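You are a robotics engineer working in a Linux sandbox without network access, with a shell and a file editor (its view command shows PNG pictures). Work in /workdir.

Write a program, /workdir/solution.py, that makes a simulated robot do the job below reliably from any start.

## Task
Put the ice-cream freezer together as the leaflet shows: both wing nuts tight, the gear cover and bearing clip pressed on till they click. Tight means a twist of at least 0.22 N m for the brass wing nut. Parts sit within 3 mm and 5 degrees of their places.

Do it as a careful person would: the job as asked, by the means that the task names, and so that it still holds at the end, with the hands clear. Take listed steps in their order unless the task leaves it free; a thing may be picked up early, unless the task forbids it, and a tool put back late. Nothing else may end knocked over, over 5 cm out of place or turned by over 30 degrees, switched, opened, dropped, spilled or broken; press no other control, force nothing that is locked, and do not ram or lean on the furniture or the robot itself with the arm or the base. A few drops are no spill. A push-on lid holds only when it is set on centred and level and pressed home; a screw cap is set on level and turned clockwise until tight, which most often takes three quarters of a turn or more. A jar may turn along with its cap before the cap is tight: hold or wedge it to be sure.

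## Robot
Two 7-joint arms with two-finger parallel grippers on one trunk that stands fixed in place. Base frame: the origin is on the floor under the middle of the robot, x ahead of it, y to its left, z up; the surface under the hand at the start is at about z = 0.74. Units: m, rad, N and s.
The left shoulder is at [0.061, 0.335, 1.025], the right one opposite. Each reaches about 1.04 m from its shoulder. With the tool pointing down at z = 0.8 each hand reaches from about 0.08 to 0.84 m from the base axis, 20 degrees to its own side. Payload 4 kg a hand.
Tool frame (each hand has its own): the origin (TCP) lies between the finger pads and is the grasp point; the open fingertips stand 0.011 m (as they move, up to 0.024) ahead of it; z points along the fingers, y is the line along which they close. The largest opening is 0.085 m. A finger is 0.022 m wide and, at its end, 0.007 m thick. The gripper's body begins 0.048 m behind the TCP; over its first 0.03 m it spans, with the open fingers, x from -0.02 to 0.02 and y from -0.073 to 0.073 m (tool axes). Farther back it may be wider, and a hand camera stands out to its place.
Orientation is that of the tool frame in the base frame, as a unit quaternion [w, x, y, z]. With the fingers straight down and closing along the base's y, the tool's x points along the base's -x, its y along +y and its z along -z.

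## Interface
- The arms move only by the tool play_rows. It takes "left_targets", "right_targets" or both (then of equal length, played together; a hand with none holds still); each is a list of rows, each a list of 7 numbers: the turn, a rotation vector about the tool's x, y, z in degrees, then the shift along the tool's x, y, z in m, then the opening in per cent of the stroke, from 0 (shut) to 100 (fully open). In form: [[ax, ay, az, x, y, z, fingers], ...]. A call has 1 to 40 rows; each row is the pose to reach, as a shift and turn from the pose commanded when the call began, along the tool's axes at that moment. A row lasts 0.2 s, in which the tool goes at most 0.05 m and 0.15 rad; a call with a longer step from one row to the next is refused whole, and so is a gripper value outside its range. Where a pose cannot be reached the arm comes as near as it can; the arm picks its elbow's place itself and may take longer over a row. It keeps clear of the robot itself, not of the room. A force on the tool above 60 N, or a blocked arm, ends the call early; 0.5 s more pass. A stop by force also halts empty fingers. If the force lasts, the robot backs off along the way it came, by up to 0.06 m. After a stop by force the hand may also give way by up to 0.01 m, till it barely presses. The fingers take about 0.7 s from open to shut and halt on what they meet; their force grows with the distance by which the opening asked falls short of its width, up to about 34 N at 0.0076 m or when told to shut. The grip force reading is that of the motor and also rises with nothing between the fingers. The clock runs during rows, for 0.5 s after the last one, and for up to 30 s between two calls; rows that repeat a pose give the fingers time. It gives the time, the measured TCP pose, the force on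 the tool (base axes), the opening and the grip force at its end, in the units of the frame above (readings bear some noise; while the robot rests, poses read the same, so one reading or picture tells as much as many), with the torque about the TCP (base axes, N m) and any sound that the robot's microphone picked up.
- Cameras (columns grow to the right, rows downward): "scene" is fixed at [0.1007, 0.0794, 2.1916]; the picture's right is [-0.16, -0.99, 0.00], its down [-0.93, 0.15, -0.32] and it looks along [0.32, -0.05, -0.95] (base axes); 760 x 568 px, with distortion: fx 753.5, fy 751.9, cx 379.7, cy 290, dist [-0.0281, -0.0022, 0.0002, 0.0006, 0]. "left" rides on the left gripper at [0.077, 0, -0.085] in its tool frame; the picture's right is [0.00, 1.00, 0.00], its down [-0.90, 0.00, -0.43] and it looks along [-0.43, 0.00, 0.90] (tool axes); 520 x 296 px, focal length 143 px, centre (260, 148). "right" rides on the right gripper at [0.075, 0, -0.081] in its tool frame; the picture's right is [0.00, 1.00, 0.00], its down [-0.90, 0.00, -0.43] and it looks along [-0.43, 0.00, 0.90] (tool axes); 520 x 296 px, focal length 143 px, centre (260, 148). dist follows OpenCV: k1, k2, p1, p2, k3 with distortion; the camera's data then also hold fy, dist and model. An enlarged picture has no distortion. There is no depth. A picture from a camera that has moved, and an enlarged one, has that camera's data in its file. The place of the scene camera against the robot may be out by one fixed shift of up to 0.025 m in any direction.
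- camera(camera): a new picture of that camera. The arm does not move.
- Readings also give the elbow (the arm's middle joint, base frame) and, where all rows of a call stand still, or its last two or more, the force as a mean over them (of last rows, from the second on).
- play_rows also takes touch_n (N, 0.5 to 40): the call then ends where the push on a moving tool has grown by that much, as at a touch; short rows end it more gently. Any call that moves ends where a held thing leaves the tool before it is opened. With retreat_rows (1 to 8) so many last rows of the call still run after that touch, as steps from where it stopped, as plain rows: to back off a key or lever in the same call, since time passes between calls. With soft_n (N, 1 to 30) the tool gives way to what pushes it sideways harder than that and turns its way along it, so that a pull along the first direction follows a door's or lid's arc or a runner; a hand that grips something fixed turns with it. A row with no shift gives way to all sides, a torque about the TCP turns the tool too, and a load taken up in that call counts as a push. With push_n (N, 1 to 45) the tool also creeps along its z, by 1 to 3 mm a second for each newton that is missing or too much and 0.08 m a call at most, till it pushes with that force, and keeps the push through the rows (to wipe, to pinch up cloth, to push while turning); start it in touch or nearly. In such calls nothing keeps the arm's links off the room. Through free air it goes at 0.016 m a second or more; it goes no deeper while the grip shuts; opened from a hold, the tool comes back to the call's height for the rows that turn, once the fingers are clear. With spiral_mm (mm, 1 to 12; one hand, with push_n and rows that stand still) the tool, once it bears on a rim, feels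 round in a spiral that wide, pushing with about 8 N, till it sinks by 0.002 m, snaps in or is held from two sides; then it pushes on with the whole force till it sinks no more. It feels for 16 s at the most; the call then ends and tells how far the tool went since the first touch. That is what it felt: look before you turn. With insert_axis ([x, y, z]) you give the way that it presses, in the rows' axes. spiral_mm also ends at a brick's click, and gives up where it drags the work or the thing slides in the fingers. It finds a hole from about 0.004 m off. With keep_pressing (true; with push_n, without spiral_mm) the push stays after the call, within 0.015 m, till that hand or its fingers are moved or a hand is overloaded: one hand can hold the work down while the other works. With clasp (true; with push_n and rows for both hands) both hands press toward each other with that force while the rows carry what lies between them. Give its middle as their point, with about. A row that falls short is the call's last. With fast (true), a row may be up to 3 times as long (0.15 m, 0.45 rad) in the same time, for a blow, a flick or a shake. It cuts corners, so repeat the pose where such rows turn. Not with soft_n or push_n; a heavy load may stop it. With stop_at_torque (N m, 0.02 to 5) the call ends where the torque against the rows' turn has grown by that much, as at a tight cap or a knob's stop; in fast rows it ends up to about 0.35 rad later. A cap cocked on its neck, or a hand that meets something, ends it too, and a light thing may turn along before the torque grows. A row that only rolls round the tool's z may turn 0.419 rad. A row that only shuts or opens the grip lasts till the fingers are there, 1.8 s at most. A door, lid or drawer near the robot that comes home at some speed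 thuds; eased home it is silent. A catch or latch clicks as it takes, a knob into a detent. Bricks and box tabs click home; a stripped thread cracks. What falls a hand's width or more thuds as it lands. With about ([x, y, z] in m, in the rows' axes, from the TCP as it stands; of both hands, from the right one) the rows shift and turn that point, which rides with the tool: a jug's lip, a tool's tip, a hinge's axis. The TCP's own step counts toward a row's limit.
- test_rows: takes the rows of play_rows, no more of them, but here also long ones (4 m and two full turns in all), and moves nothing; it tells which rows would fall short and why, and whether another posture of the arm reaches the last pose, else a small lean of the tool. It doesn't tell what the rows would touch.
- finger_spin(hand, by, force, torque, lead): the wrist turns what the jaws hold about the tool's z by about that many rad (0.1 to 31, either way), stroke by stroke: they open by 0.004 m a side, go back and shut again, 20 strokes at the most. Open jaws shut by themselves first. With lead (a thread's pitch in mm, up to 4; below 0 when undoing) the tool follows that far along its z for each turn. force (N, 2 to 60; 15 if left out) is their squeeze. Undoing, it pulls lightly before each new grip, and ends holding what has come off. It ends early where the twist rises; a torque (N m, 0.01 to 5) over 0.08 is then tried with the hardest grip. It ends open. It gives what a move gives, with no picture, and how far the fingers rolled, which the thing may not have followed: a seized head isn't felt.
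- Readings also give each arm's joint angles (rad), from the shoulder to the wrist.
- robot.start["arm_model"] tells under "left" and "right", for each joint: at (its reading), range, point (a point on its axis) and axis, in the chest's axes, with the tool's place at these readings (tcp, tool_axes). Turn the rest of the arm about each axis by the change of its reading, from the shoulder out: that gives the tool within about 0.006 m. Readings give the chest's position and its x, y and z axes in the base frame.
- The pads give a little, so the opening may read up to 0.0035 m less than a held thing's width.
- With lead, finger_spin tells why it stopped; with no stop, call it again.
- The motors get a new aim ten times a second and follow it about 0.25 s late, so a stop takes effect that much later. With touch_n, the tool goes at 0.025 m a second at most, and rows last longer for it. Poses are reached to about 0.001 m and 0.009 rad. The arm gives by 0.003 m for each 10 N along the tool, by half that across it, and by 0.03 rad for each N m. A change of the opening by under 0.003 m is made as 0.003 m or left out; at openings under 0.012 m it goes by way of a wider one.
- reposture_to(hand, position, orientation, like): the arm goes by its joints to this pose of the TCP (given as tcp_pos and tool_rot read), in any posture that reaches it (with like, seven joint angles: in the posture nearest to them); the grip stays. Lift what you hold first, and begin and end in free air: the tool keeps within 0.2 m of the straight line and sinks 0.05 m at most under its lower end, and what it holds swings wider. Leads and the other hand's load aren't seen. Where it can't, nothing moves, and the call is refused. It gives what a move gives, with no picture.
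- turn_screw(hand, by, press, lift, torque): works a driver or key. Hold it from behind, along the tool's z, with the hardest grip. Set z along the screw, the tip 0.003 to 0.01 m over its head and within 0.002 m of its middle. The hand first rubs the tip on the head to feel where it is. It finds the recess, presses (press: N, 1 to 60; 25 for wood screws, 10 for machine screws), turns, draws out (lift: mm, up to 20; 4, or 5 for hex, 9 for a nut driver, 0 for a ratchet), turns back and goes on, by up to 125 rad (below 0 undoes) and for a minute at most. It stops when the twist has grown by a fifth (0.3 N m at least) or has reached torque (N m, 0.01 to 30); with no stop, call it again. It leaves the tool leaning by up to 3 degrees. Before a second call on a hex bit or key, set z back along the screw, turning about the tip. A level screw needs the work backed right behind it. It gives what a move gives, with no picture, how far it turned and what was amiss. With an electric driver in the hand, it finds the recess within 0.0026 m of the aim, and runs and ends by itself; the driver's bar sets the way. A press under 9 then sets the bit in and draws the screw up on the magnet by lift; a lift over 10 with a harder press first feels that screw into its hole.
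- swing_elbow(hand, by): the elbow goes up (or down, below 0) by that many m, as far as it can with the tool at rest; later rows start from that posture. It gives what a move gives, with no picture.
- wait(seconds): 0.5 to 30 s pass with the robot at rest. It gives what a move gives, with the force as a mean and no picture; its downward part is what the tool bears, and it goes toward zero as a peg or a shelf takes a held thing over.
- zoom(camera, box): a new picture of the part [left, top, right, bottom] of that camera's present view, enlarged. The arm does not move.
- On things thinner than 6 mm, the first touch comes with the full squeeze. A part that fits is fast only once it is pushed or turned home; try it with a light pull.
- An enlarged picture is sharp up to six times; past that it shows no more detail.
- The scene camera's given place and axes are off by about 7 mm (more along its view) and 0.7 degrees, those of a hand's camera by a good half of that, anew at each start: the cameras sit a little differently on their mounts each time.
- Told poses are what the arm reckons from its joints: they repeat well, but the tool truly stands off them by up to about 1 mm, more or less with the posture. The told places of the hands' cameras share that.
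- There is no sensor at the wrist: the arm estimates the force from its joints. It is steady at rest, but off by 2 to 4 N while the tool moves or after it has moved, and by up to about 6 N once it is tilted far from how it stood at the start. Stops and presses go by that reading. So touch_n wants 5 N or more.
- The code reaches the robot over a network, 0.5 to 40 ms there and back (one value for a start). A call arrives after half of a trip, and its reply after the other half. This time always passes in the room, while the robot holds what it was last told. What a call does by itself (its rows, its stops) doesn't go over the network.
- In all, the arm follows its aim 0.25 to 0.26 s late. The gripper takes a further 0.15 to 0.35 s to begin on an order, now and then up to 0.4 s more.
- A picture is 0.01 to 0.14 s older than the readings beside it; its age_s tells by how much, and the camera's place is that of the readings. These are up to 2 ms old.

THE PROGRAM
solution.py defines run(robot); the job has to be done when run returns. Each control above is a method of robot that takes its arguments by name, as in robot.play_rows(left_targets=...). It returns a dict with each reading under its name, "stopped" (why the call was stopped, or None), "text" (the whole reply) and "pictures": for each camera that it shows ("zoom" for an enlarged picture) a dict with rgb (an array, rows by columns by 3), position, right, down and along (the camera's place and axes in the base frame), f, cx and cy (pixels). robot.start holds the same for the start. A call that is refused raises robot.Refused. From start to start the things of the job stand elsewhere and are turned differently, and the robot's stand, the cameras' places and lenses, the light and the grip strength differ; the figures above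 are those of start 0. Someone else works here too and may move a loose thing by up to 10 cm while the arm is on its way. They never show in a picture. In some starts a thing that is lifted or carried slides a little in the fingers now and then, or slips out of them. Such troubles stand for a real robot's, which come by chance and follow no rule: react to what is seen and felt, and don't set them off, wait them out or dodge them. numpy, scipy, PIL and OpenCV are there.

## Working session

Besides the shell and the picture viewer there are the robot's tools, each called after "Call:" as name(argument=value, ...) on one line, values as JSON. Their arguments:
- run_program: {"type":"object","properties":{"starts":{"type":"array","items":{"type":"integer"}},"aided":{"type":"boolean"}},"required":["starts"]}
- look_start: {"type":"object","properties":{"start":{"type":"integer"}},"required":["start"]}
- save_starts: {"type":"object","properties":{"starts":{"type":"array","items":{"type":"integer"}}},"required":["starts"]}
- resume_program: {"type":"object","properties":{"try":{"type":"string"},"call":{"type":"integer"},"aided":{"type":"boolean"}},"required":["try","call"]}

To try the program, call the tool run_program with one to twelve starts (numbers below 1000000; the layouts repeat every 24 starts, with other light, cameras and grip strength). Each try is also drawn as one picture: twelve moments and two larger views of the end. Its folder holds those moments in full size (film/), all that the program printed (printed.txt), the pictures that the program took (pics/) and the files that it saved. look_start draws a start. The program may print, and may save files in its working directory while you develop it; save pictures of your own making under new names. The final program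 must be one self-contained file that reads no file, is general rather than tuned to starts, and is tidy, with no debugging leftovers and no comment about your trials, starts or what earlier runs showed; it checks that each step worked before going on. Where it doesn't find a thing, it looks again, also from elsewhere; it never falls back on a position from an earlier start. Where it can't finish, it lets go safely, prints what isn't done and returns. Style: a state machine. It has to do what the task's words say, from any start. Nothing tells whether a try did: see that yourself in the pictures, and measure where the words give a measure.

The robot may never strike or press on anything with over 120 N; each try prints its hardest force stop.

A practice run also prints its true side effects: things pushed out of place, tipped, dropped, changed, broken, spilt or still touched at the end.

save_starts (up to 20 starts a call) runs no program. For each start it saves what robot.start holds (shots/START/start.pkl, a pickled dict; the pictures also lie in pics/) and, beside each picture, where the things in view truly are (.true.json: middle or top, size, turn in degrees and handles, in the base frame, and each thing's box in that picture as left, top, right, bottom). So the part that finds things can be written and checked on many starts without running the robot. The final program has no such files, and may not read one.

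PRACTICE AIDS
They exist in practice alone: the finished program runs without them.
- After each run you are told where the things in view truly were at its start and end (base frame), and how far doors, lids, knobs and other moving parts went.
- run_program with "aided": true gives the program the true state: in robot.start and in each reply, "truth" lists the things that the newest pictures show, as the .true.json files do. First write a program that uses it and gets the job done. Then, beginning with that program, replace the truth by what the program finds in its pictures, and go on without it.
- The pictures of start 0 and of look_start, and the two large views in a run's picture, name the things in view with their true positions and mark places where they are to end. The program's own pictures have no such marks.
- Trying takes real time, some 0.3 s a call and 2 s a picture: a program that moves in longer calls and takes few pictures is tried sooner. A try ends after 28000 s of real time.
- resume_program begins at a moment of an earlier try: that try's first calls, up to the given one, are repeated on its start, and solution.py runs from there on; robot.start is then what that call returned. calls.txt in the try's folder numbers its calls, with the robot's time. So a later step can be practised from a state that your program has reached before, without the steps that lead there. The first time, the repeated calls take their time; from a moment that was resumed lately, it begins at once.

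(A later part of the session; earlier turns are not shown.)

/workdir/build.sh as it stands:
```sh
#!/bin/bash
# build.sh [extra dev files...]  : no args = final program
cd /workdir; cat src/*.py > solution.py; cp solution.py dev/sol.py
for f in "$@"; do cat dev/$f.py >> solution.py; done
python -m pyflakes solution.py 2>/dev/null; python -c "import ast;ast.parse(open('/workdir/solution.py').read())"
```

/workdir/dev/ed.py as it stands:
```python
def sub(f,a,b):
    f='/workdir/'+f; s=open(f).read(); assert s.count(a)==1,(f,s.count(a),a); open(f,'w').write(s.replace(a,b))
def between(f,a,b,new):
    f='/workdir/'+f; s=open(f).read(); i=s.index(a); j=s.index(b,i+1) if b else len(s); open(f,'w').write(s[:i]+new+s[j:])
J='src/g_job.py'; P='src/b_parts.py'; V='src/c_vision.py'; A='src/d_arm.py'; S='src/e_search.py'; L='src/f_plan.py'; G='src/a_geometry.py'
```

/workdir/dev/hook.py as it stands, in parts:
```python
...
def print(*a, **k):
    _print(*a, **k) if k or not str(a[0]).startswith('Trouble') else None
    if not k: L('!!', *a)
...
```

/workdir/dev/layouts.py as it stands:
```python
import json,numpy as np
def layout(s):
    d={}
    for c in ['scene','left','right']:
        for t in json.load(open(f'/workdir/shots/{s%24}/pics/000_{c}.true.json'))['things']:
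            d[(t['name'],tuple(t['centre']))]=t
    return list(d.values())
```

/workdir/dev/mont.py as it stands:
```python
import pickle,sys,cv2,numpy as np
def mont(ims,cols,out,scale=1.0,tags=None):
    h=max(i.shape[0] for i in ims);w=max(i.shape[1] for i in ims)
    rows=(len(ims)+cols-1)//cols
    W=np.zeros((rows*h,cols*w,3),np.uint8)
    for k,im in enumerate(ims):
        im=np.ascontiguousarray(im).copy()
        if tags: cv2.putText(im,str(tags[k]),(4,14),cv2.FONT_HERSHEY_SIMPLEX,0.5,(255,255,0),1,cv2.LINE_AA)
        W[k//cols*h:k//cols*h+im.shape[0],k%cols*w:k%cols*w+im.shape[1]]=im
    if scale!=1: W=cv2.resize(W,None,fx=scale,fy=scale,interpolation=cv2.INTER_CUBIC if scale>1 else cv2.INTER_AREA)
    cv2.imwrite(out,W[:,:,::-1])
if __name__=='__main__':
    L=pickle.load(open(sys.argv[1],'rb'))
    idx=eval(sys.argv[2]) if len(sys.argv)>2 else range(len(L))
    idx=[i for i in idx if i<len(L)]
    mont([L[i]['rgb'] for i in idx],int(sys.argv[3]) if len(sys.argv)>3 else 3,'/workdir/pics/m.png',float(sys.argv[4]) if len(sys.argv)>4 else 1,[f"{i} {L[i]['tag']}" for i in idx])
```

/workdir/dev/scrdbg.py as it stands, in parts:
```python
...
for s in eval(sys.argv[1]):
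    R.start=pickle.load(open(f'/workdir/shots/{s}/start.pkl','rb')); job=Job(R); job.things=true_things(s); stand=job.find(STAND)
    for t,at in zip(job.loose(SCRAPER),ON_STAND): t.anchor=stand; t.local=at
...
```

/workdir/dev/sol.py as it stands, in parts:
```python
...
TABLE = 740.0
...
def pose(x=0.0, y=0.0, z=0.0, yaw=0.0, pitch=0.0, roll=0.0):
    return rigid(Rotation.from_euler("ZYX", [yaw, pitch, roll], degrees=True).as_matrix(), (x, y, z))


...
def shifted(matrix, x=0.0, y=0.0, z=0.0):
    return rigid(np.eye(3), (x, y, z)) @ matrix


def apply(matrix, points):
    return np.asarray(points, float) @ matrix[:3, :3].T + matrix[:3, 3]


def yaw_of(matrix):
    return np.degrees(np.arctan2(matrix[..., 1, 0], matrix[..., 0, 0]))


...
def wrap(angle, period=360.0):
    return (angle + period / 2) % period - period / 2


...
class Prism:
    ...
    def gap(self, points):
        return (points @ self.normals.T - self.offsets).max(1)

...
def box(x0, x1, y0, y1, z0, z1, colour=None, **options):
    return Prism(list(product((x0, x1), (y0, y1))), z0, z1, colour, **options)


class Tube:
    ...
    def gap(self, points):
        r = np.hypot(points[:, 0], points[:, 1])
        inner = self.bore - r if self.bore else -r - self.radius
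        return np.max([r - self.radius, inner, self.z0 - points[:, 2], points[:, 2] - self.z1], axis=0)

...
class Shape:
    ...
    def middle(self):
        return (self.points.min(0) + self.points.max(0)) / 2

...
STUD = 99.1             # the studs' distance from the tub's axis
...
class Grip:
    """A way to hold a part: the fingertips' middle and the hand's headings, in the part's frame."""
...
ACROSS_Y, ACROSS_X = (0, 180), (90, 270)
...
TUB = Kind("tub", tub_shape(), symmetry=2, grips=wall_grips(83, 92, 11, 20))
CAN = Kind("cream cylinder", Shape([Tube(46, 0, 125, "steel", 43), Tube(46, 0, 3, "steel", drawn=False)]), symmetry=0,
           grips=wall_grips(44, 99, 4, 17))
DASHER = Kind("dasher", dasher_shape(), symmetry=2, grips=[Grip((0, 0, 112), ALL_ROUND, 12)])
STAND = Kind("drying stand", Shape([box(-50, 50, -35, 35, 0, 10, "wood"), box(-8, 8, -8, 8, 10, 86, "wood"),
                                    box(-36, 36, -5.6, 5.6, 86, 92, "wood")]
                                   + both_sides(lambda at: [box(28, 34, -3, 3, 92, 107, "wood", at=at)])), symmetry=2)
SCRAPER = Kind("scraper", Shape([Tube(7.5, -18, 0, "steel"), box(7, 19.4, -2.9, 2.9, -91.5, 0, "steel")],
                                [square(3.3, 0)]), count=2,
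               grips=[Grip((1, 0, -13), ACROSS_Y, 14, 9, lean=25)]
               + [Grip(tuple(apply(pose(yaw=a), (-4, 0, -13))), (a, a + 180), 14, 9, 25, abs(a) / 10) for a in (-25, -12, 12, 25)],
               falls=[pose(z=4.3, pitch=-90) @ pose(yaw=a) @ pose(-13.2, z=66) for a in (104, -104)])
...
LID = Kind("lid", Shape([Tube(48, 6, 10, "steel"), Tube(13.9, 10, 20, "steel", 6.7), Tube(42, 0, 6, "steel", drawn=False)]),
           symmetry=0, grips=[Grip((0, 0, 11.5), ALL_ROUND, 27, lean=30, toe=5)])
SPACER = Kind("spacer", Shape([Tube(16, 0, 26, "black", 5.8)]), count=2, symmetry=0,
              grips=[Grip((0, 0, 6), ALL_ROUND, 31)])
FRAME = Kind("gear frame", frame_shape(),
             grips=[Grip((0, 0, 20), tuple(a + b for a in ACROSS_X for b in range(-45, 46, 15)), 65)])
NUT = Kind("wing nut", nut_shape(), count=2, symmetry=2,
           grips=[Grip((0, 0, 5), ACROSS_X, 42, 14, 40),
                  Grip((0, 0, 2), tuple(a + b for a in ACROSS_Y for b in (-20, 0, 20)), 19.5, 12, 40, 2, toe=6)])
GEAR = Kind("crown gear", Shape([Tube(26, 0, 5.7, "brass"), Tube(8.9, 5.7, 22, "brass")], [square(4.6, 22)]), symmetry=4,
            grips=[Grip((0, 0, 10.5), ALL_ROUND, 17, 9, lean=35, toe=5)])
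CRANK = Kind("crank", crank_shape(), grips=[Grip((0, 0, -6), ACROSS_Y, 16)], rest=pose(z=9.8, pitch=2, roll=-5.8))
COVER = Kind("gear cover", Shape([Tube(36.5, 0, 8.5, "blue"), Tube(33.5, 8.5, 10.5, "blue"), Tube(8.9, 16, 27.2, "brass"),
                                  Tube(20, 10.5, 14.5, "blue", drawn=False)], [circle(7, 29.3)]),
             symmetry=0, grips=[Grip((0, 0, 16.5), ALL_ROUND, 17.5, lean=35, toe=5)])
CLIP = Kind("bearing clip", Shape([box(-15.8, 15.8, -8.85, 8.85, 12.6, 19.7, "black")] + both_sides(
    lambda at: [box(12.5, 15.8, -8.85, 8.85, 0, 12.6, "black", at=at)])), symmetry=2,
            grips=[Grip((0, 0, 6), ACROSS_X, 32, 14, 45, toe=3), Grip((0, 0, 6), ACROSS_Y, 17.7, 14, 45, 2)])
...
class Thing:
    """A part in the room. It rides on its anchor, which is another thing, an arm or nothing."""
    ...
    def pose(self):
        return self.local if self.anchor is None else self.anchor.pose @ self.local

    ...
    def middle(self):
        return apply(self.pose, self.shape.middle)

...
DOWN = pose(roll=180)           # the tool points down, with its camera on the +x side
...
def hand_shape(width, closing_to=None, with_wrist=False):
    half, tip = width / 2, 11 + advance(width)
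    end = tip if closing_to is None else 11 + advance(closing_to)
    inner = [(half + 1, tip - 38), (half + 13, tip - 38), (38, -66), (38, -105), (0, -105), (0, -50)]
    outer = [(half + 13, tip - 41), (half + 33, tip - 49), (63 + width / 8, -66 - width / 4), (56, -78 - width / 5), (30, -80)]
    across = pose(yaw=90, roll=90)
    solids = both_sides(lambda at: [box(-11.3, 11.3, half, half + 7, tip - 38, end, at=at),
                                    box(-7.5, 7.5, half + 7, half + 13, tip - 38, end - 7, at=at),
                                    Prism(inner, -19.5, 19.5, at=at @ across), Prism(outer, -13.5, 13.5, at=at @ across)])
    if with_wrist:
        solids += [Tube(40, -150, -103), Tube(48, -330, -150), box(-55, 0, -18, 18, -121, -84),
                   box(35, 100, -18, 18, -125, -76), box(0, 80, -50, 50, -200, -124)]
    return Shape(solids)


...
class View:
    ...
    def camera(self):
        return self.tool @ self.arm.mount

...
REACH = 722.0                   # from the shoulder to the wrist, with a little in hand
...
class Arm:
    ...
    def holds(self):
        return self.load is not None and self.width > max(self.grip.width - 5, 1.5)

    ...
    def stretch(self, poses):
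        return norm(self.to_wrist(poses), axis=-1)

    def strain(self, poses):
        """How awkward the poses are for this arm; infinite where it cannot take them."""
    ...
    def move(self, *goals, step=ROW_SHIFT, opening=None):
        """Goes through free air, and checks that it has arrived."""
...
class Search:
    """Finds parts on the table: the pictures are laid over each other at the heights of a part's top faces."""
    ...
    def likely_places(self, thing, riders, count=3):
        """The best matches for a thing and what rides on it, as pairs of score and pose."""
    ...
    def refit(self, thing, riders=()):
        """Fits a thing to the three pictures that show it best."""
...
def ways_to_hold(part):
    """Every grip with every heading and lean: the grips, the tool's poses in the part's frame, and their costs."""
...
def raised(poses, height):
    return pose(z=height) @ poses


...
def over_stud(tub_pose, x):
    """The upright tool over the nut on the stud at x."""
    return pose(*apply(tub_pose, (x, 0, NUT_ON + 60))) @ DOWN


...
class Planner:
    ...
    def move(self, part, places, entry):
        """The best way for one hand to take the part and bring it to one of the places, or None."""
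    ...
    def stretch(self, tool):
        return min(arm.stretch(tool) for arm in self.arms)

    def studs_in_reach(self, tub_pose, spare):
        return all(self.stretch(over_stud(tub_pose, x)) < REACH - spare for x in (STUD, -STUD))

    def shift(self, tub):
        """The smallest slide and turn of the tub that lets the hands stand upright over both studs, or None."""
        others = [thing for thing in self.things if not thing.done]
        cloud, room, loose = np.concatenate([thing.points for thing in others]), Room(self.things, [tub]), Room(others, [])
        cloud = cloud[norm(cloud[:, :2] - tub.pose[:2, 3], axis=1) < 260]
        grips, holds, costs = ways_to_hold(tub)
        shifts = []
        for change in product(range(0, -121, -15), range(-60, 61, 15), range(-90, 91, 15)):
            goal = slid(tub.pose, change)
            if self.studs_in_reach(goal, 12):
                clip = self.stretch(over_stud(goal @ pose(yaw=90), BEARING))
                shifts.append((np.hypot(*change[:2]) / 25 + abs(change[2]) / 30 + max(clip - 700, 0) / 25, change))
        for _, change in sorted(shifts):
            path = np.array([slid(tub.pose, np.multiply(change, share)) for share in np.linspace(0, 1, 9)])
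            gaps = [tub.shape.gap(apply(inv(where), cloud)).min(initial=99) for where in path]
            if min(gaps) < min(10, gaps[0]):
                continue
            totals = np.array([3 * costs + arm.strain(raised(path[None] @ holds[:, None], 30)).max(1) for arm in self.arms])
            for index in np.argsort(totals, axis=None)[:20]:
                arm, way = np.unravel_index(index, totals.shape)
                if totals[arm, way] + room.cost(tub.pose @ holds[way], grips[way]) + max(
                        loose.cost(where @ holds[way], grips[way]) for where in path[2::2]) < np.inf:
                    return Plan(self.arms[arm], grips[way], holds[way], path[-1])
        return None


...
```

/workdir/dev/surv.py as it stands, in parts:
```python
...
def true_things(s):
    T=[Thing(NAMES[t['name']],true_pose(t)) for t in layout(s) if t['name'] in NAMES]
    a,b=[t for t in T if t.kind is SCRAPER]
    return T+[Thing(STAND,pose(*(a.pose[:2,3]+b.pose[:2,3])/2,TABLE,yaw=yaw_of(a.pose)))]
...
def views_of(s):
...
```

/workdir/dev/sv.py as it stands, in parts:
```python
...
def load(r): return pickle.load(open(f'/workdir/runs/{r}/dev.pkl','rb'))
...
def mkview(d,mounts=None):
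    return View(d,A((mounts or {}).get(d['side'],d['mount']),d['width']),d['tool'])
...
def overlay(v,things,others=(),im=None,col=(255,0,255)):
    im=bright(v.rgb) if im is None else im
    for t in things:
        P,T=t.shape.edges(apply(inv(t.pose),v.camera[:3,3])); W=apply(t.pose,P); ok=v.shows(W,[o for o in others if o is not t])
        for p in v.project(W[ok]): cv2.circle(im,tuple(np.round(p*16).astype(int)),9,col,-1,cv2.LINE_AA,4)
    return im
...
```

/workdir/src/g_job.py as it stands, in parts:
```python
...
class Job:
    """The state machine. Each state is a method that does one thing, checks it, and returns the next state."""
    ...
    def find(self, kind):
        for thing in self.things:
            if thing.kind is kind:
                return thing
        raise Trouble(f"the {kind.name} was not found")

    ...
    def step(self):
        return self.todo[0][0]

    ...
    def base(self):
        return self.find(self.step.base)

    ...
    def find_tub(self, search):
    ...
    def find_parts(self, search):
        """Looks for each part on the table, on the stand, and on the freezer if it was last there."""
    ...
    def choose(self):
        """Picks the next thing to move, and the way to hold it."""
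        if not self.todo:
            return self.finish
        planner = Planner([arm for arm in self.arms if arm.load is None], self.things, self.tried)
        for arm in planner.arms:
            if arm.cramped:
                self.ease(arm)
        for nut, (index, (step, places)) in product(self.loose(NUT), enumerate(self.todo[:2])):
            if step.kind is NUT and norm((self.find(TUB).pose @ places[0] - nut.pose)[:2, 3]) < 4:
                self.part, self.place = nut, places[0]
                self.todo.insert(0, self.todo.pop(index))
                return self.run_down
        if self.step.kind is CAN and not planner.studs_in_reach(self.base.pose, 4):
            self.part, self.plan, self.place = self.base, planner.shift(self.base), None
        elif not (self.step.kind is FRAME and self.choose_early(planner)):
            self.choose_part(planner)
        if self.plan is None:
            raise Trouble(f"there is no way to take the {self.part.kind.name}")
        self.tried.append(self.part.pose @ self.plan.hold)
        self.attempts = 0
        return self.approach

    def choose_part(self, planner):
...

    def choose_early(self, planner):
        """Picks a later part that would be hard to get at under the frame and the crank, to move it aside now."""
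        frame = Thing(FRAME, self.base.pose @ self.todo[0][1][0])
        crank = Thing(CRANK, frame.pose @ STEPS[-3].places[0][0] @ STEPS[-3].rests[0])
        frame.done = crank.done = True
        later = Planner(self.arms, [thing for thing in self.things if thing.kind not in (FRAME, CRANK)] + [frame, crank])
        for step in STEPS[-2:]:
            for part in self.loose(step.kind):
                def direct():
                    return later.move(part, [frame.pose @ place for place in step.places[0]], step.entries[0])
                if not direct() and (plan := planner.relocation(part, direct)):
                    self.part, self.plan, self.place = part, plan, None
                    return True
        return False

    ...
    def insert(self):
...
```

```bash
cd /workdir/dev && python - <<'E'
from ed import *
sub(P,"(38, -66), (38, -105), (0, -105), (0, -50)]","(38, -66), (38, -105), (7, -105), (7, -48)]")
sub(P,'''    if with_wrist:
''','''    solids.append(box(-19.5, 19.5, -7, 7, -105, -48))
    if with_wrist:
''')
E
cd /workdir && ./build.sh && (timeout 550 python dev/plantest.py "range(0,12)" > /tmp/p1.txt 2>&1 & timeout 550 python dev/plantest.py "range(12,24)" > /tmp/p2.txt 2>&1; wait; cat /tmp/p1.txt /tmp/p2.txt)
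```

```text
0: >tubL0[-15.   0.  75.] cylL0 dasL-10 scrL-5 scrL-15 lidL-5 spaL-10 spaL-10 fraR-10 nutR0 nutR-20 geaL-5 craL0 covR-25 cliR0 7s
1: cylL0 dasL0 scrL0 scrL0 lidL0 spaL0 spaL-5 fraR0 nutL0 nutR-5 geaL0 craR-25 covR-35 cliR-30 6s
2: >tubL0[-60.   0.  60.] cylL0 dasL-5 scrL0 scrL0 lidL0 spaL-10 spaR-25 fraR20 nutR-15 nutR-30 geaR-15 craL0 covL0 cliR-25 12s
3: cylL0 dasL0 scrL0 scrL0 lidL0 spaR0 spaL0 fraR-10 nutR0 nutR-35 geaL0 craL-5 covL-15 cliR-30 1s
4: cylL-20 dasL0 scrL0 scrL0 lidL0 spaL-10 spaL0 >cliR-15 fraR-5 nutR0 nutR-15 geaR-5 craR-15 covR-5 cliL-10 2s
5: cylL0 dasL0 scrL-20 **scraper** lidL0 spaL0 spaL0 fraR-5 nutR0 nutR-15 geaR-5 craL0 covR-20 cliL-10 1s
6: cylL0 dasL0 scrL0 scrL-20 lidL0 spaL0 spaR0 >covL-15 fraR-10 nutL0 nutR-25 geaR-10 craR-20 covL0 cliR-25 4s
7: >tubL0[-15.   0.  75.] cylL0 dasL-5 scrL0 scrL0 lidL0 spaL0 spaL0 fraR15 nutR0 nutL-10 geaL0 craL0 covR-20 cliL-20 1s
8: cylL0 dasL-25 scrL-5 scrL-15 lidL-5 spaR0 spaL-10 >covR-15 fraR0 nutR0 nutR0 geaR0 craR-20 covR0 cliR-10 5s
9: cylL-20 dasR-10 scrL-15 scrL-25 lidL-10 spaL0 spaL-25 fraR0 nutR0 nutR-15 geaR0 craR-5 covL-30 cliR-10 11s
10: cylL-10 dasL0 scrL0 scrL0 lidL0 spaL0 spaL0 fraR0 nutR0 nutR-15 geaL0 craL0 covR-20 cliL-10 2s
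11: cylL0 dasL0 scrL0 scrL0 lidL0 spaL0 spaL-5 >covL-15 fraR-10 nutR-5 nutL0 geaL-10 craR-25 covL0 cliR-30 6s
12: >tubL0[ 0.  0. 45.] cylL0 dasL-5 scrL0 scrL-5 lidL0 spaR0 spaL0 fraR15 nutR0 nutR-30 geaR-15 craL-5 covR-15 cliR-25 1s
13: cylL-20 dasL-10 scrL0 scrL-5 lidL0 spaL0 spaL-10 fraR-15 nutR-5 nutR-25 geaL-10 craR-25 covR-35 cliL-30 6s
14: cylL0 dasR-5 scrL-10 scrL-20 lidR-5 spaR0 spaL0 >cliR-30 fraR-20 nutR0 nutR-5 geaR0 craR-15 covR0 cliR-30 2s
15: >tubL0[-60.   0.  75.] cylL0 dasL-5 scrL-5 scrL-20 lidL0 spaR0 spaL-5 fraR-15 nutR0 nutL-15 geaR-15 craL0 covR-35 cliR0 12s
16: >tubR0[-15. -15.   0.] cylL-10 dasL0 scrL0 scrL0 lidL0 spaL0 spaR-5 fraR-15 nutL0 nutR0 geaR0 craR-5 covR0 cliR-10 2s
17: cylL-25 dasL-20 scrL0 scrL-5 lidL0 spaL0 spaR0 >cliR-35 fraR-10 nutL0 nutR0 geaL0 craR-20 covR-10 cliL-10 4s
18: cylL-10 dasL0 scrL-5 scrL-20 lidL0 spaL0 spaL0 >fraR-25 fraL0 nutR0 nutR-25 geaL-5 craL-5 covR-15 cliR-35 4s
19: cylL0 dasL0 scrL0 scrL0 lidL0 spaL0 spaR0 fraR0 nutR0 nutR-10 geaL-15 craL0 covR-20 cliL-10 3s
20: cylL-20 dasL-15 scrL-10 scrL-20 lidL-10 spaL0 spaR0 fraR-15 nutR0 nutR-10 geaL-15 craR-15 covR-5 **bearing clip** 28s
21: cylL0 dasL0 scrL0 scrL0 lidL0 spaL0 spaL-10 fraR-5 nutR0 nutR-15 geaL0 craR-20 covR-25 cliR-25 5s
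22: >tubL0[ 0.  0. 60.] cylL0 dasL-5 scrL-5 scrL-20 lidL0 spaR0 spaL0 fraR20 nutR0 nutL-25 geaL0 craL0 covR-15 cliR-5 1s
23: cylL-25 dasL-5 scrL-5 scrL-10 lidL-20 spaL0 spaL-15 fraR-10 nutR0 nutL0 geaR-10 craR-20 covR-10 cliR25 1s
```

```bash
cd /workdir/dev && cat >> scrdbg.py <<'E'
            if len(ok)<12:
                for i,x,y in zip(ok,a,b): print('        ',np.round(Rotation.from_matrix((holds[i]@DOWN)[:3,:3]).as_euler('ZYX',degrees=True)),x,y)
E
python scrdbg.py "[5]"; cat plotlay.py | head -30
```

```text
5 stand [790. 410.] -69 tub [600.  80.] -90
    -69 -> -90 left reach pick 10 put 98 both 10 free pick 10 put 0 both 0
         [ 12. -25.  -0.] True False
         [ 12. -20.  -0.] True False
         [-168.   20.   -0.] True False
         [-168.   25.   -0.] True False
         [ 25. -25.  -0.] True False
         [ 25. -20.  -0.] True False
         [ 25. -15.  -0.] True False
         [-155.   15.   -0.] True False
         [-155.   20.   -0.] True False
         [-155.   25.    0.] True False
    -69 -> -90 right reach pick 0 put 51 both 0 free pick 0 put 0 both 0
    -69 -> 90 left reach pick 10 put 104 both 4 free pick 4 put 0 both 0
         [ 12. -20.  -0.] True False
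         [-168.   20.   -0.] True False
         [ 25. -15.  -0.] True False
         [-155.   15.   -0.] True False
    -69 -> 90 right reach pick 0 put 35 both 0 free pick 0 put 0 both 0
    111 -> -90 left reach pick 22 put 98 both 10 free pick 10 put 4 both 4
         [-25. -25.  -0.] True False
         [-25. -20.  -0.] True False
         [155.  20.  -0.] True False
         [155.  25.  -0.] True False
         [-168.  -15.   -0.] True True
         [-168.  -10.   -0.] True True
         [12. 10. -0.] True True
         [12. 15. -0.] True True
         [-155.  -10.   -0.] True False
         [25. 10. -0.] True False
    111 -> -90 right reach pick 0 put 51 both 0 free pick 0 put 0 both 0
    111 -> 90 left reach pick 22 put 104 both 22 free pick 22 put 6 both 6
    111 -> 90 right reach pick 0 put 35 both 0 free pick 0 put 0 both 0
from layouts import *
import cv2,sys
from mont import mont
def plot(s):
    im=np.full((300,600,3),235,np.uint8); k=470
    P=lambda x,y:(int(300-y*k),int(290-(x-0.36)*k))
    for sy in(0.33,-0.33): cv2.circle(im,P(0.06,sy),int(0.70*k),(170,170,255),1)
    for t in layout(s):
        c=t['centre']; a=np.radians(t['yaw']); n=t['name'].split()[-1]; u=np.array([np.cos(a),np.sin(a)]); v=np.array([-u[1],u[0]]); c=np.array(c[:2])
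        L=lambda p,q,col,w: cv2.line(im,P(*p),P(*q),col,w)
        if n=='tub': cv2.circle(im,P(*c),int(0.088*k),(200,120,40),-1); L(c-0.116*u,c+0.116*u,(90,90,90),5); L(c,c+0.176*v,(255,0,0),1)
        elif n=='frame': o=c-0.037*v; L(o-0.114*u,o+0.114*u,(0,60,200),12); L(o,o+0.106*v,(0,60,200),8); cv2.circle(im,P(*o),15,(0,60,200),-1)
        elif n=='crank': u=np.array([np.cos(a+0.37),np.sin(a+0.37)]); v=np.array([-u[1],u[0]]); L(c+0.027*u+0.08*v,c+0.027*u-0.025*v,(200,0,0),5); L(c-0.027*u-0.025*v,c-0.027*u-0.08*v,(200,0,0),9)
        else: cv2.circle(im,P(*c),int(t['size'][0]/2*k),(60,60,60),1); cv2.putText(im,n[:4],P(*c),0,0.4,(0,0,0),1)
    return im
S=eval(sys.argv[1]); mont([plot(s) for s in S],3,'/workdir/pics/m.png',1,S)
```

```bash
cd /workdir/dev && python - <<'E'
from ed import *
sub(P,'''grips=[Grip((1, 0, -13), ACROSS_Y, 14, 9, lean=25)]
               + [Grip(tuple(apply(pose(yaw=a), (-4, 0, -13))), (a, a + 180), 14, 9, 25, abs(a) / 10) for a in (-25, -12, 12, 25)],''','''grips=[Grip((1, 0, -13.5), ACROSS_Y, 14, 9, lean=30)]
               + [Grip(tuple(apply(pose(yaw=a), (-4, 0, -13))), (a, a + 180), 14, 9, 25, abs(a) / 10) for a in (-25, -12, 12, 25)],''')
E
cd /workdir; ./build.sh; python dev/plantest.py "[5]"; cd dev; python plotlay.py "[20,4,14,17,13,1]"; python - <<'E'
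import sys; sys.path.insert(0,'/workdir/dev')
from surv import *
for t in true_things(20): print(t.kind.name, t.pose[:2,3].round(), round(yaw_of(t.pose)))
E
```

```text
5: cylL0 dasL0 scrL-20 **scraper** lidL0 spaL0 spaL0 fraR-5 nutR0 nutR-15 geaR-5 craL0 covR-20 cliL-10 1s
tub [657. -27.] -87
cream cylinder [837. 190.] 63
dasher [686. 178.] -68
scraper [740. 289.] -87
scraper [737. 351.] 93
lid [612. 316.] -87
gear frame [ 814. -485.] -78
spacer [548. 150.] 130
spacer [510. 320.] -118
crown gear [510. -51.] -4
crank [ 500. -282.] 92
wing nut [ 637. -343.] -91
wing nut [ 617. -461.] -73
gear cover [ 708. -252.] 156
bearing clip [788. -42.] -132
drying stand [738. 320.] -87
```

View /workdir/pics/m.png

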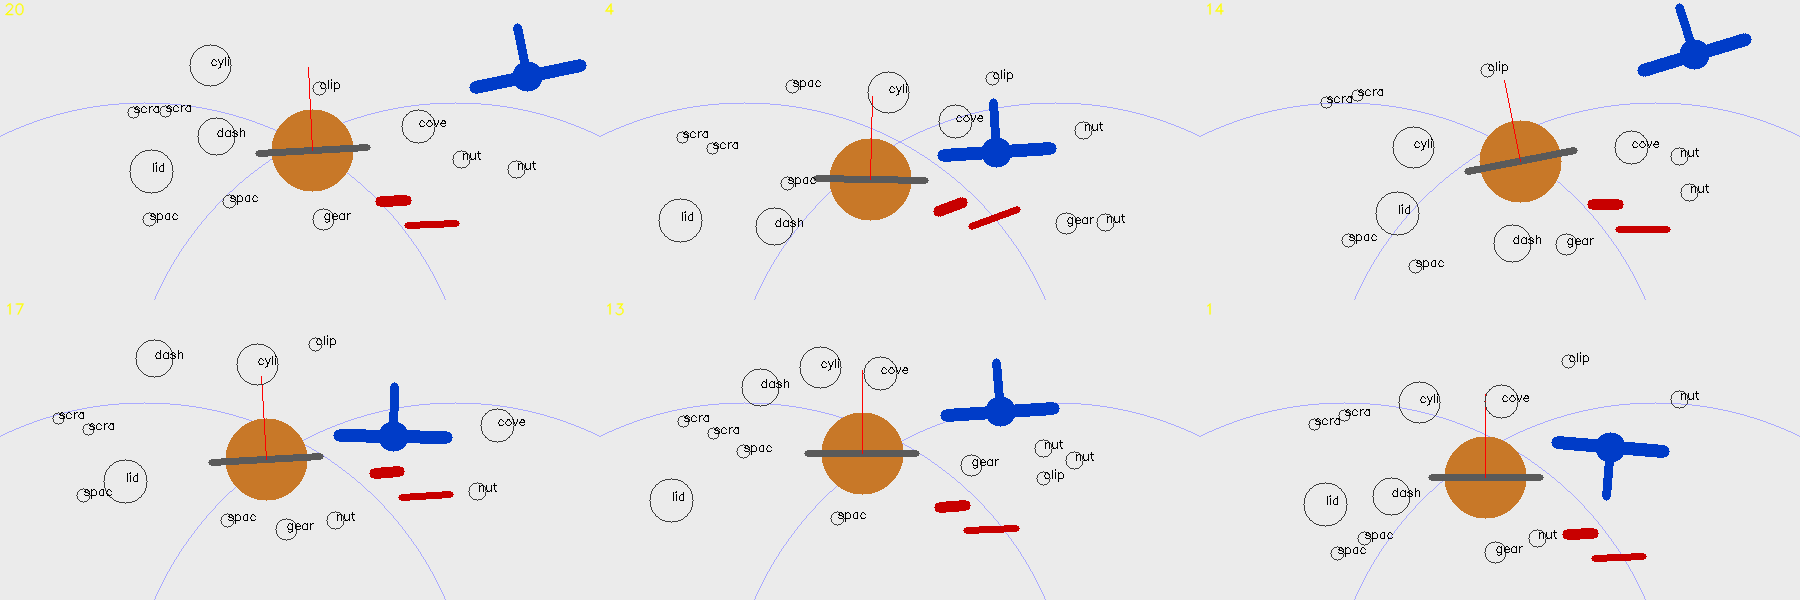

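```bash
cd /workdir/dev && python scrdbg.py "[5]" | head -30; cat > clipdbg.py <<'E'
import sys,os,pickle,time; os.chdir('/tmp'); sys.path.insert(0,'/workdir/dev')
from surv import *
class R: Refused=Exception
s=20
R.start=pickle.load(open(f'/workdir/shots/{s}/start.pkl','rb')); job=Job(R); job.things=true_things(s)
tub=job.find(TUB); part=job.find(CLIP)
grips,holds,costs=ways_to_hold(part)
P=tub.points
for arm in job.arms:
    st=arm.strain(part.pose@holds)+arm.strain(raised(part.pose@holds,25))
    for i in np.flatnonzero(np.isfinite(st)):
        tool=part.pose@holds[i]; h=hand_shape(grips[i].width+grips[i].play,grips[i].width,True)
        g=[h.gap(apply(inv(shifted(tool,z=r)),P)).min() for r in (0,10,22,36,55,80)]
        Q=apply(inv(tool),P); k=np.argmin([so.gap(apply(into,Q)).min() for so,into in zip(h.solids,h.into)])
        print(arm.side,np.round(Rotation.from_matrix((tool@DOWN)[:3,:3]).as_euler('ZYX',degrees=True)),np.round(g),k,round(apply(tool,h.points)[:,2].min()-740,1))
E
python clipdbg.py
```

```text
5 stand [790. 410.] -69 tub [600.  80.] -90
    -69 -> -90 left reach pick 10 put 100 both 10 free pick 10 put 0 both 0
         [ 12. -25.  -0.] True False
         [ 12. -20.  -0.] True False
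         [-168.   20.   -0.] True False
         [-168.   25.   -0.] True False
         [ 25. -25.  -0.] True False
         [ 25. -20.  -0.] True False
         [ 25. -15.  -0.] True False
         [-155.   15.   -0.] True False
         [-155.   20.   -0.] True False
         [-155.   25.    0.] True False
    -69 -> -90 right reach pick 0 put 53 both 0 free pick 0 put 0 both 0
    -69 -> 90 left reach pick 10 put 108 both 4 free pick 4 put 0 both 0
         [ 12. -20.  -0.] True False
         [-168.   20.   -0.] True False
         [ 25. -15.  -0.] True False
         [-155.   15.   -0.] True False
    -69 -> 90 right reach pick 0 put 37 both 0 free pick 0 put 0 both 0
    111 -> -90 left reach pick 24 put 100 both 10 free pick 10 put 4 both 4
         [-25. -25.  -0.] True False
         [-25. -20.  -0.] True False
         [155.  20.  -0.] True False
         [155.  25.  -0.] True False
         [-168.  -15.   -0.] True True
         [-168.  -10.   -0.] True True
         [12. 10. -0.] True True
         [12. 15. -0.] True True
         [-155.  -10.   -0.] True False
         [25. 10. -0.] True False
left [-42. -30.  -0.] [-17. -17. -18. -15. -14.  -5.] 9 5.9
left [-42. -25.  -0.] [-17. -17. -15. -15. -12.  -2.] 11 5.9
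left [-42. -20.  -0.] [-17. -17. -13. -13.  -8.  -1.] 11 5.9
right [-42. -45.  -0.] [-36. -29. -21. -17. -15.  -9.] 10 5.8
right [-42. -40.  -0.] [-23. -22. -18. -17. -14.  -7.] 9 5.8
right [138.  40.  -0.] [-35. -29. -20. -19. -18. -14.] 13 5.8
right [138.  45.  -0.] [-38. -38. -29. -26. -27. -17.] 13 5.8
right [ 48. -35.  -0.] [-17. -15. -15. -15. -11.  -3.] 9 5.8
right [ 48. -30.  -0.] [-15. -15. -15. -14. -12.  -2.] 6 5.9
right [ 48. -25.  -0.] [-14. -14. -14. -12. -11.  -0.] 6 5.9
right [ 48. -20.  -0.] [-13. -13. -13. -13. -11.   1.] 7 5.9
right [ 48. -15.  -0.] [-12. -12. -12. -12. -10.   3.] 7 5.9
right [-132.   20.   -0.] [-13. -13. -13. -13. -11.   1.] 3 5.9
right [-132.   25.   -0.] [-16. -14. -14. -12. -11.  -0.] 13 5.9
right [-132.   30.   -0.] [-19. -17. -17. -17. -12.  -2.] 13 5.9
right [-132.   35.   -0.] [-26. -19. -17. -17. -17.  -5.] 13 5.8
```

```bash
cd /workdir/dev && python - <<'E'
from ed import *
sub(P,'''grips=[Grip((1, 0, -13.5), ACROSS_Y, 14, 9, lean=30)]
               + [Grip(tuple(apply(pose(yaw=a), (-4, 0, -13))), (a, a + 180), 14, 9, 25, abs(a) / 10) for a in (-25, -12, 12, 25)],''','''grips=[Grip(tuple(apply(pose(yaw=a), (1 if abs(a) < 10 else -4, 0, -13))), (a, a + 180), 14, 9, cost=abs(a) / 10)
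                      for a in (0, -5, 5, -12, 12, -25, 25)],''')
sub(L,'''    def studs_in_reach(self, tub_pose, spare):
        return all(self.stretch(over_stud(tub_pose, x)) < REACH - spare for x in (STUD, -STUD))

    def shift(self, tub):
        """The smallest slide and turn of the tub that lets the hands stand upright over both studs, or None."""
''','''    def studs_in_reach(self, tub_pose, spare):
        return all(self.stretch(over_stud(tub_pose, x)) < REACH - spare for x in (STUD, -STUD))

    def hems_in(self, tub_pose):
        """Whether a tub standing there keeps the hands from a part that lies beside it."""
        beside = [part for part in self.things
                  if part.kind.grips and not (part.done or part.anchor) and norm((part.pose - tub_pose)[:2, 3]) < 200]
        return not all(Planner(self.arms, [Thing(TUB, tub_pose), part]).move(part, [part.pose], 20) for part in beside)

    def shift(self, tub):
        """The smallest slide and turn of the tub that gives the hands room and lets them reach both studs, or None."""
''')
sub(L,'''            if min(gaps) < min(10, gaps[0]):
''','''            if min(gaps) < min(10, gaps[0]) or self.hems_in(path[-1]):
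''')
sub(J,'''        if self.step.kind is CAN and not planner.studs_in_reach(self.base.pose, 4):
            self.part, self.plan, self.place = self.base, planner.shift(self.base), None
        elif not (self.step.kind is FRAME and self.choose_early(planner)):
            self.choose_part(planner)
''','''        if not (self.choose_tub(planner) or self.choose_early(planner)):
            self.choose_part(planner)
''')
sub(J,'''    def choose_early(self, planner):
        """Picks a later part that would be hard to get at under the frame and the crank, to move it aside now."""
''','''    def choose_tub(self, planner):
        """Picks the tub, to slide it a little, if it stands too far away or too close to a part."""
        tub = self.find(TUB)
        if self.step.kind not in (CAN, FRAME) or planner.studs_in_reach(tub.pose, 4) and not planner.hems_in(tub.pose):
            return False
        self.part, self.plan, self.place = tub, planner.shift(tub), None
        return self.plan is not None

    def choose_early(self, planner):
        """Picks a later part that would be hard to get at under the frame and the crank, to move it aside now."""
        if self.step.kind is not FRAME:
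            return False
''')
E
cd /workdir && ./build.sh && (timeout 550 python dev/plantest.py "range(0,12)" > /tmp/p1.txt 2>&1 & timeout 550 python dev/plantest.py "range(12,24)" > /tmp/p2.txt 2>&1; wait; cat /tmp/p1.txt /tmp/p2.txt)
```

```text
0: >tubL0[-15.   0.  75.] cylL0 dasL-10 scrL-5 scrL-15 lidL-5 spaL-10 spaL-10 fraR-10 nutR0 nutR-20 geaL-5 craL0 covR-25 cliR0 14s
1: cylL0 dasL0 scrL0 scrL0 lidL0 spaL0 spaL-5 fraR0 nutL0 nutR-5 geaL0 craR-25 covR-35 cliR-30 10s
2: >tubL0[-60.   0.  60.] cylL0 dasL-5 scrL0 scrL0 lidL0 spaL-10 spaR-25 fraR20 nutR-15 nutR-30 geaR-15 craL0 covL0 cliR-25 17s
3: cylL0 dasL0 scrL0 scrL0 lidL0 spaR0 spaL0 fraR-10 nutR0 nutR-35 geaL0 craL-5 covL-15 cliR-30 2s
4: cylL-20 dasL0 scrL0 scrL0 lidL0 spaL-10 spaL0 >cliR-15 fraR-5 nutR0 nutR-15 geaR-5 craR-15 covR-5 cliL-10 3s
5: cylL0 dasL0 scrL-20 scrL-30 lidL0 spaL0 spaL0 fraR-5 nutR0 nutR-15 geaR-5 craL0 covR-20 cliL-10 1s
6: cylL0 dasL0 scrL0 scrL-20 lidL0 spaL0 spaR0 >covL-15 fraR-10 nutL0 nutR-25 geaR-10 craR-20 covL0 cliR-25 4s
7: >tubL0[-15.   0.  75.] cylL0 dasL-5 scrL0 scrL0 lidL0 spaL0 spaL0 fraR15 nutR0 nutL-10 geaL0 craL0 covR-20 cliL-20 2s
8: cylL0 dasL-25 scrL-5 scrL-15 lidL-5 spaR0 spaL-10 >covR-15 fraR0 nutR0 nutR0 geaR0 craR-20 covR0 cliR-10 5s
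9: cylL-20 dasR-10 scrL-15 scrL-25 lidL-10 spaL0 spaL-25 fraR0 nutR0 nutR-15 geaR0 craR-5 covL-30 cliR-10 11s
10: cylL-10 dasL0 scrL0 scrL0 lidL0 spaL0 spaL0 fraR0 nutR0 nutR-15 geaL0 craL0 covR-20 cliL-10 2s
11: cylL0 dasL0 scrL0 scrL0 lidL0 spaL0 spaL-5 >covL-15 fraR-10 nutR-5 nutL0 geaL-10 craR-25 covL0 cliR-30 6s
12: >tubL0[ 0.  0. 45.] cylL0 dasL-5 scrL0 scrL-10 lidL0 spaR0 spaL0 fraR15 nutR0 nutR-30 geaR-15 craL-5 covR-15 cliR-25 1s
13: cylL-20 dasL-10 scrL0 scrL-5 lidL0 spaL0 spaL-10 fraR-15 nutR-5 nutR-25 geaL-10 craR-25 covR-35 cliL-30 9s
14: cylL0 dasR-5 scrL-10 scrL-20 lidR-5 spaR0 spaL0 >cliR-30 fraR-20 nutR0 nutR-5 geaR0 craR-15 covR0 cliR-30 2s
15: >tubL0[-60.   0.  75.] cylL0 dasL-5 scrL-10 scrL-15 lidL0 spaR0 spaL-5 fraR-15 nutR0 nutL-15 geaR-15 craL0 covR-35 cliR0 16s
16: >tubR0[-15. -15.   0.] cylL-10 dasL0 scrL0 scrL0 lidL0 spaL0 spaR-5 fraR-15 nutL0 nutR0 geaR0 craR-5 covR0 cliR-10 4s
17: cylL-25 dasL-20 scrL0 scrL-5 lidL0 spaL0 spaR0 >cliR-35 fraR-10 nutL0 nutR0 geaL0 craR-20 covR-10 cliL-10 6s
18: cylL-10 dasL0 scrL-5 scrL-20 lidL0 spaL0 spaL0 >fraR-25 fraL0 nutR0 nutR-25 geaL-5 craL-5 covR-15 cliR-35 6s
19: cylL0 dasL0 scrL0 scrL0 lidL0 spaL0 spaR0 fraR0 nutR0 nutR-10 geaL-15 craL0 covR-20 cliL-10 3s
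20: >tubR0[-30.  45.  15.] cylL-20 dasL-5 scrL0 scrL-5 lidL0 spaL0 spaR-20 >cliR-20 fraR-15 nutR0 nutR-10 geaL-25 craR-15 covR-5 cliL-15 53s
21: cylL0 dasL0 scrL0 scrL0 lidL0 spaL0 spaL-10 fraR-5 nutR0 nutR-15 geaL0 craR-20 covR-25 cliR-25 6s
22: >tubL0[ 0.  0. 60.] cylL0 dasL-5 scrL-5 scrL-20 lidL0 spaR0 spaL0 fraR20 nutR0 nutL-25 geaL0 craL0 covR-15 cliR-5 1s
23: cylL-25 dasL-5 scrL-5 scrL-10 lidL-20 spaL0 spaL-15 fraR-10 nutR0 nutL0 geaR-10 craR-20 covR-10 cliR25 1s
```

```bash
cd /workdir/dev && cat > dettest.py <<'E'
"""dettest.py "[009 starts]" "[(run, first view)]" """
import sys,os,pickle,time; os.chdir('/tmp'); sys.path.insert(0,'/workdir/dev')
from surv import *
class R: Refused=Exception
def test(tag,views,truth,lay):
    R.start=pickle.load(open(f'/workdir/shots/{lay}/start.pkl','rb')); job=Job(R); t0=time.time()
    search=Search(views,[]); job.find_tub(search); job.find_parts(search); o=[]
    for t in truth:
        c=[x for x in job.things if x.kind is t.kind]
        if not c: o.append(f'MISS {t.kind.name}'); continue
        x=min(c,key=lambda x:norm(x.middle-t.middle)); d=norm(x.middle-t.middle); a=wrap(yaw_of(x.pose)-yaw_of(t.pose),360/t.kind.symmetry) if t.kind.symmetry else 0
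        if d>4 or abs(a)>8 and t.kind is not GEAR: o.append(f'{t.kind.name} d{d:.0f} a{a:.0f}'+' fallen'*x.fallen)
    print(tag,len(job.things),o,f'{time.time()-t0:.0f}s',flush=True); return job
for s in eval(sys.argv[1]): test(s,views_of(s),true_things(s%24),s%24)
for r,k in eval(sys.argv[2]):
    D=load(r); s=int(r.split('start')[1]); ids=[i for i,v in enumerate(D['views']) if v['state']=='survey'][14*k:14*k+14]
    test((r,ids[0]),[mkview(D['views'][i]) for i in ids],true_things(s%24),s%24)
E
(timeout 570 python dettest.py "[24,26,31,32,33,38,39,40,41]" "[]" > /tmp/p1.txt 2>&1 & timeout 570 python dettest.py "[44,46,47]" "[('014_start%d'%s,0) for s in (48,49,51,52,57,64)]" > /tmp/p2.txt 2>&1; wait; cat /tmp/p1.txt /tmp/p2.txt)
```

```text
24 16 ['crank d4 a0', 'bearing clip d4 a-1'] 40s
26 16 ['crown gear d4 a1', 'wing nut d4 a-1', 'gear cover d5 a0', 'bearing clip d4 a0'] 39s
31 16 [] 39s
32 16 [] 38s
33 14 ['MISS gear frame', 'crank d5 a4', 'wing nut d123 a75'] 38s
38 16 [] 37s
39 16 ['gear frame d5 a0', 'crown gear d5 a15', 'crank d5 a0', 'wing nut d5 a-1', 'wing nut d5 a1', 'bearing clip d4 a3'] 38s
40 14 ['MISS gear frame', 'crank d9 a4', 'wing nut d2 a-12', 'MISS bearing clip'] 39s
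41 15 ['wing nut d309 a-49'] 40s
44 16 [] 40s
46 16 [] 39s
47 15 ['MISS cream cylinder'] 40s
('014_start48', 2) 16 [] 37s
('014_start49', 2) 16 [] 37s
('014_start51', 2) 16 [] 36s
('014_start52', 2) 16 [] 37s
('014_start57', 2) 13 ['MISS scraper', 'MISS scraper', 'MISS drying stand'] 48s
('014_start64', 2) 16 [] 38s
```

```bash
cd /workdir/dev && cat > detdbg.py <<'E'
import sys,os,pickle,time; os.chdir('/tmp'); sys.path.insert(0,'/workdir/dev')
from surv import *
class R: Refused=Exception
ims=[];tags=[]
def test(views,lay,kind):
    truth=true_things(lay); order=(TUB,CAN, STAND, DASHER, FRAME, LID, CRANK, COVER, SCRAPER, GEAR, SPACER, CLIP, NUT)
    search=Search(views,[t for t in truth if order.index(t.kind)<order.index(kind)])
    t=Thing(kind,pose(z=TABLE))
    for sc,w in search.likely_places(t,(),4):
        t.pose=w; sh=search.refit(t); print(kind.name,round(sc,2),w[:2,3],round(yaw_of(w)),'->',round(sh,2),t.pose[:2,3].round())
    for x in truth:
        if x.kind is kind:
            t.pose=x.pose; sh=search.refit(t); print('  true',x.pose[:2,3].round(),round(yaw_of(x.pose)),round(sh,2),t.pose[:2,3].round())
            for v in sorted(views,key=lambda v:norm(v.camera[:2,3]-x.middle[:2]))[:3]: ims.append(overlay(v,[t])); tags.append(kind.name)
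test(views_of(47),47%24,CAN); test(views_of(41),41%24,NUT)
D=load('014_start57'); test([mkview(D['views'][i]) for i in [i for i,v in enumerate(D['views']) if v['state']=='survey'][:14]],9,STAND)
mont(ims,3,'/workdir/pics/m.png',1,tags)
E
python detdbg.py
```

```text
cream cylinder 0.52 [814. 184.] 0 -> 0.15 [817. 183.]
cream cylinder 0.47 [832. 194.] 0 -> 0.23 [838. 203.]
cream cylinder 0.45 [832. 172.] 0 -> 0.14 [836. 179.]
cream cylinder 0.39 [830.  14.] 0 -> 0.74 [831.  15.]
  true [831.  15.] 57 0.74 [831.  15.]
wing nut 0.51 [ 572. -376.] 117 -> 0.61 [ 571. -378.]
wing nut 0.4 [ 570. -320.] 156 -> 0.4 [ 568. -319.]
wing nut 0.25 [510. -74.] 169 -> 0.67 [509. -76.]
wing nut 0.2 [ 582. -394.] 91 -> 0.37 [ 581. -391.]
  true [507. -76.] -10 0.67 [509. -76.]
  true [ 570. -378.] 122 0.61 [ 571. -378.]
drying stand 0.53 [708. 308.] 108 -> 0.31 [709. 309.]
drying stand 0.38 [728. 314.] 104 -> 0.23 [727. 314.]
drying stand 0.37 [716. 288.] 120 -> 0.22 [717. 286.]
drying stand 0.36 [702. 328.] 108 -> 0.23 [705. 325.]
  true [698. 307.] -72 0.56 [697. 306.]
```

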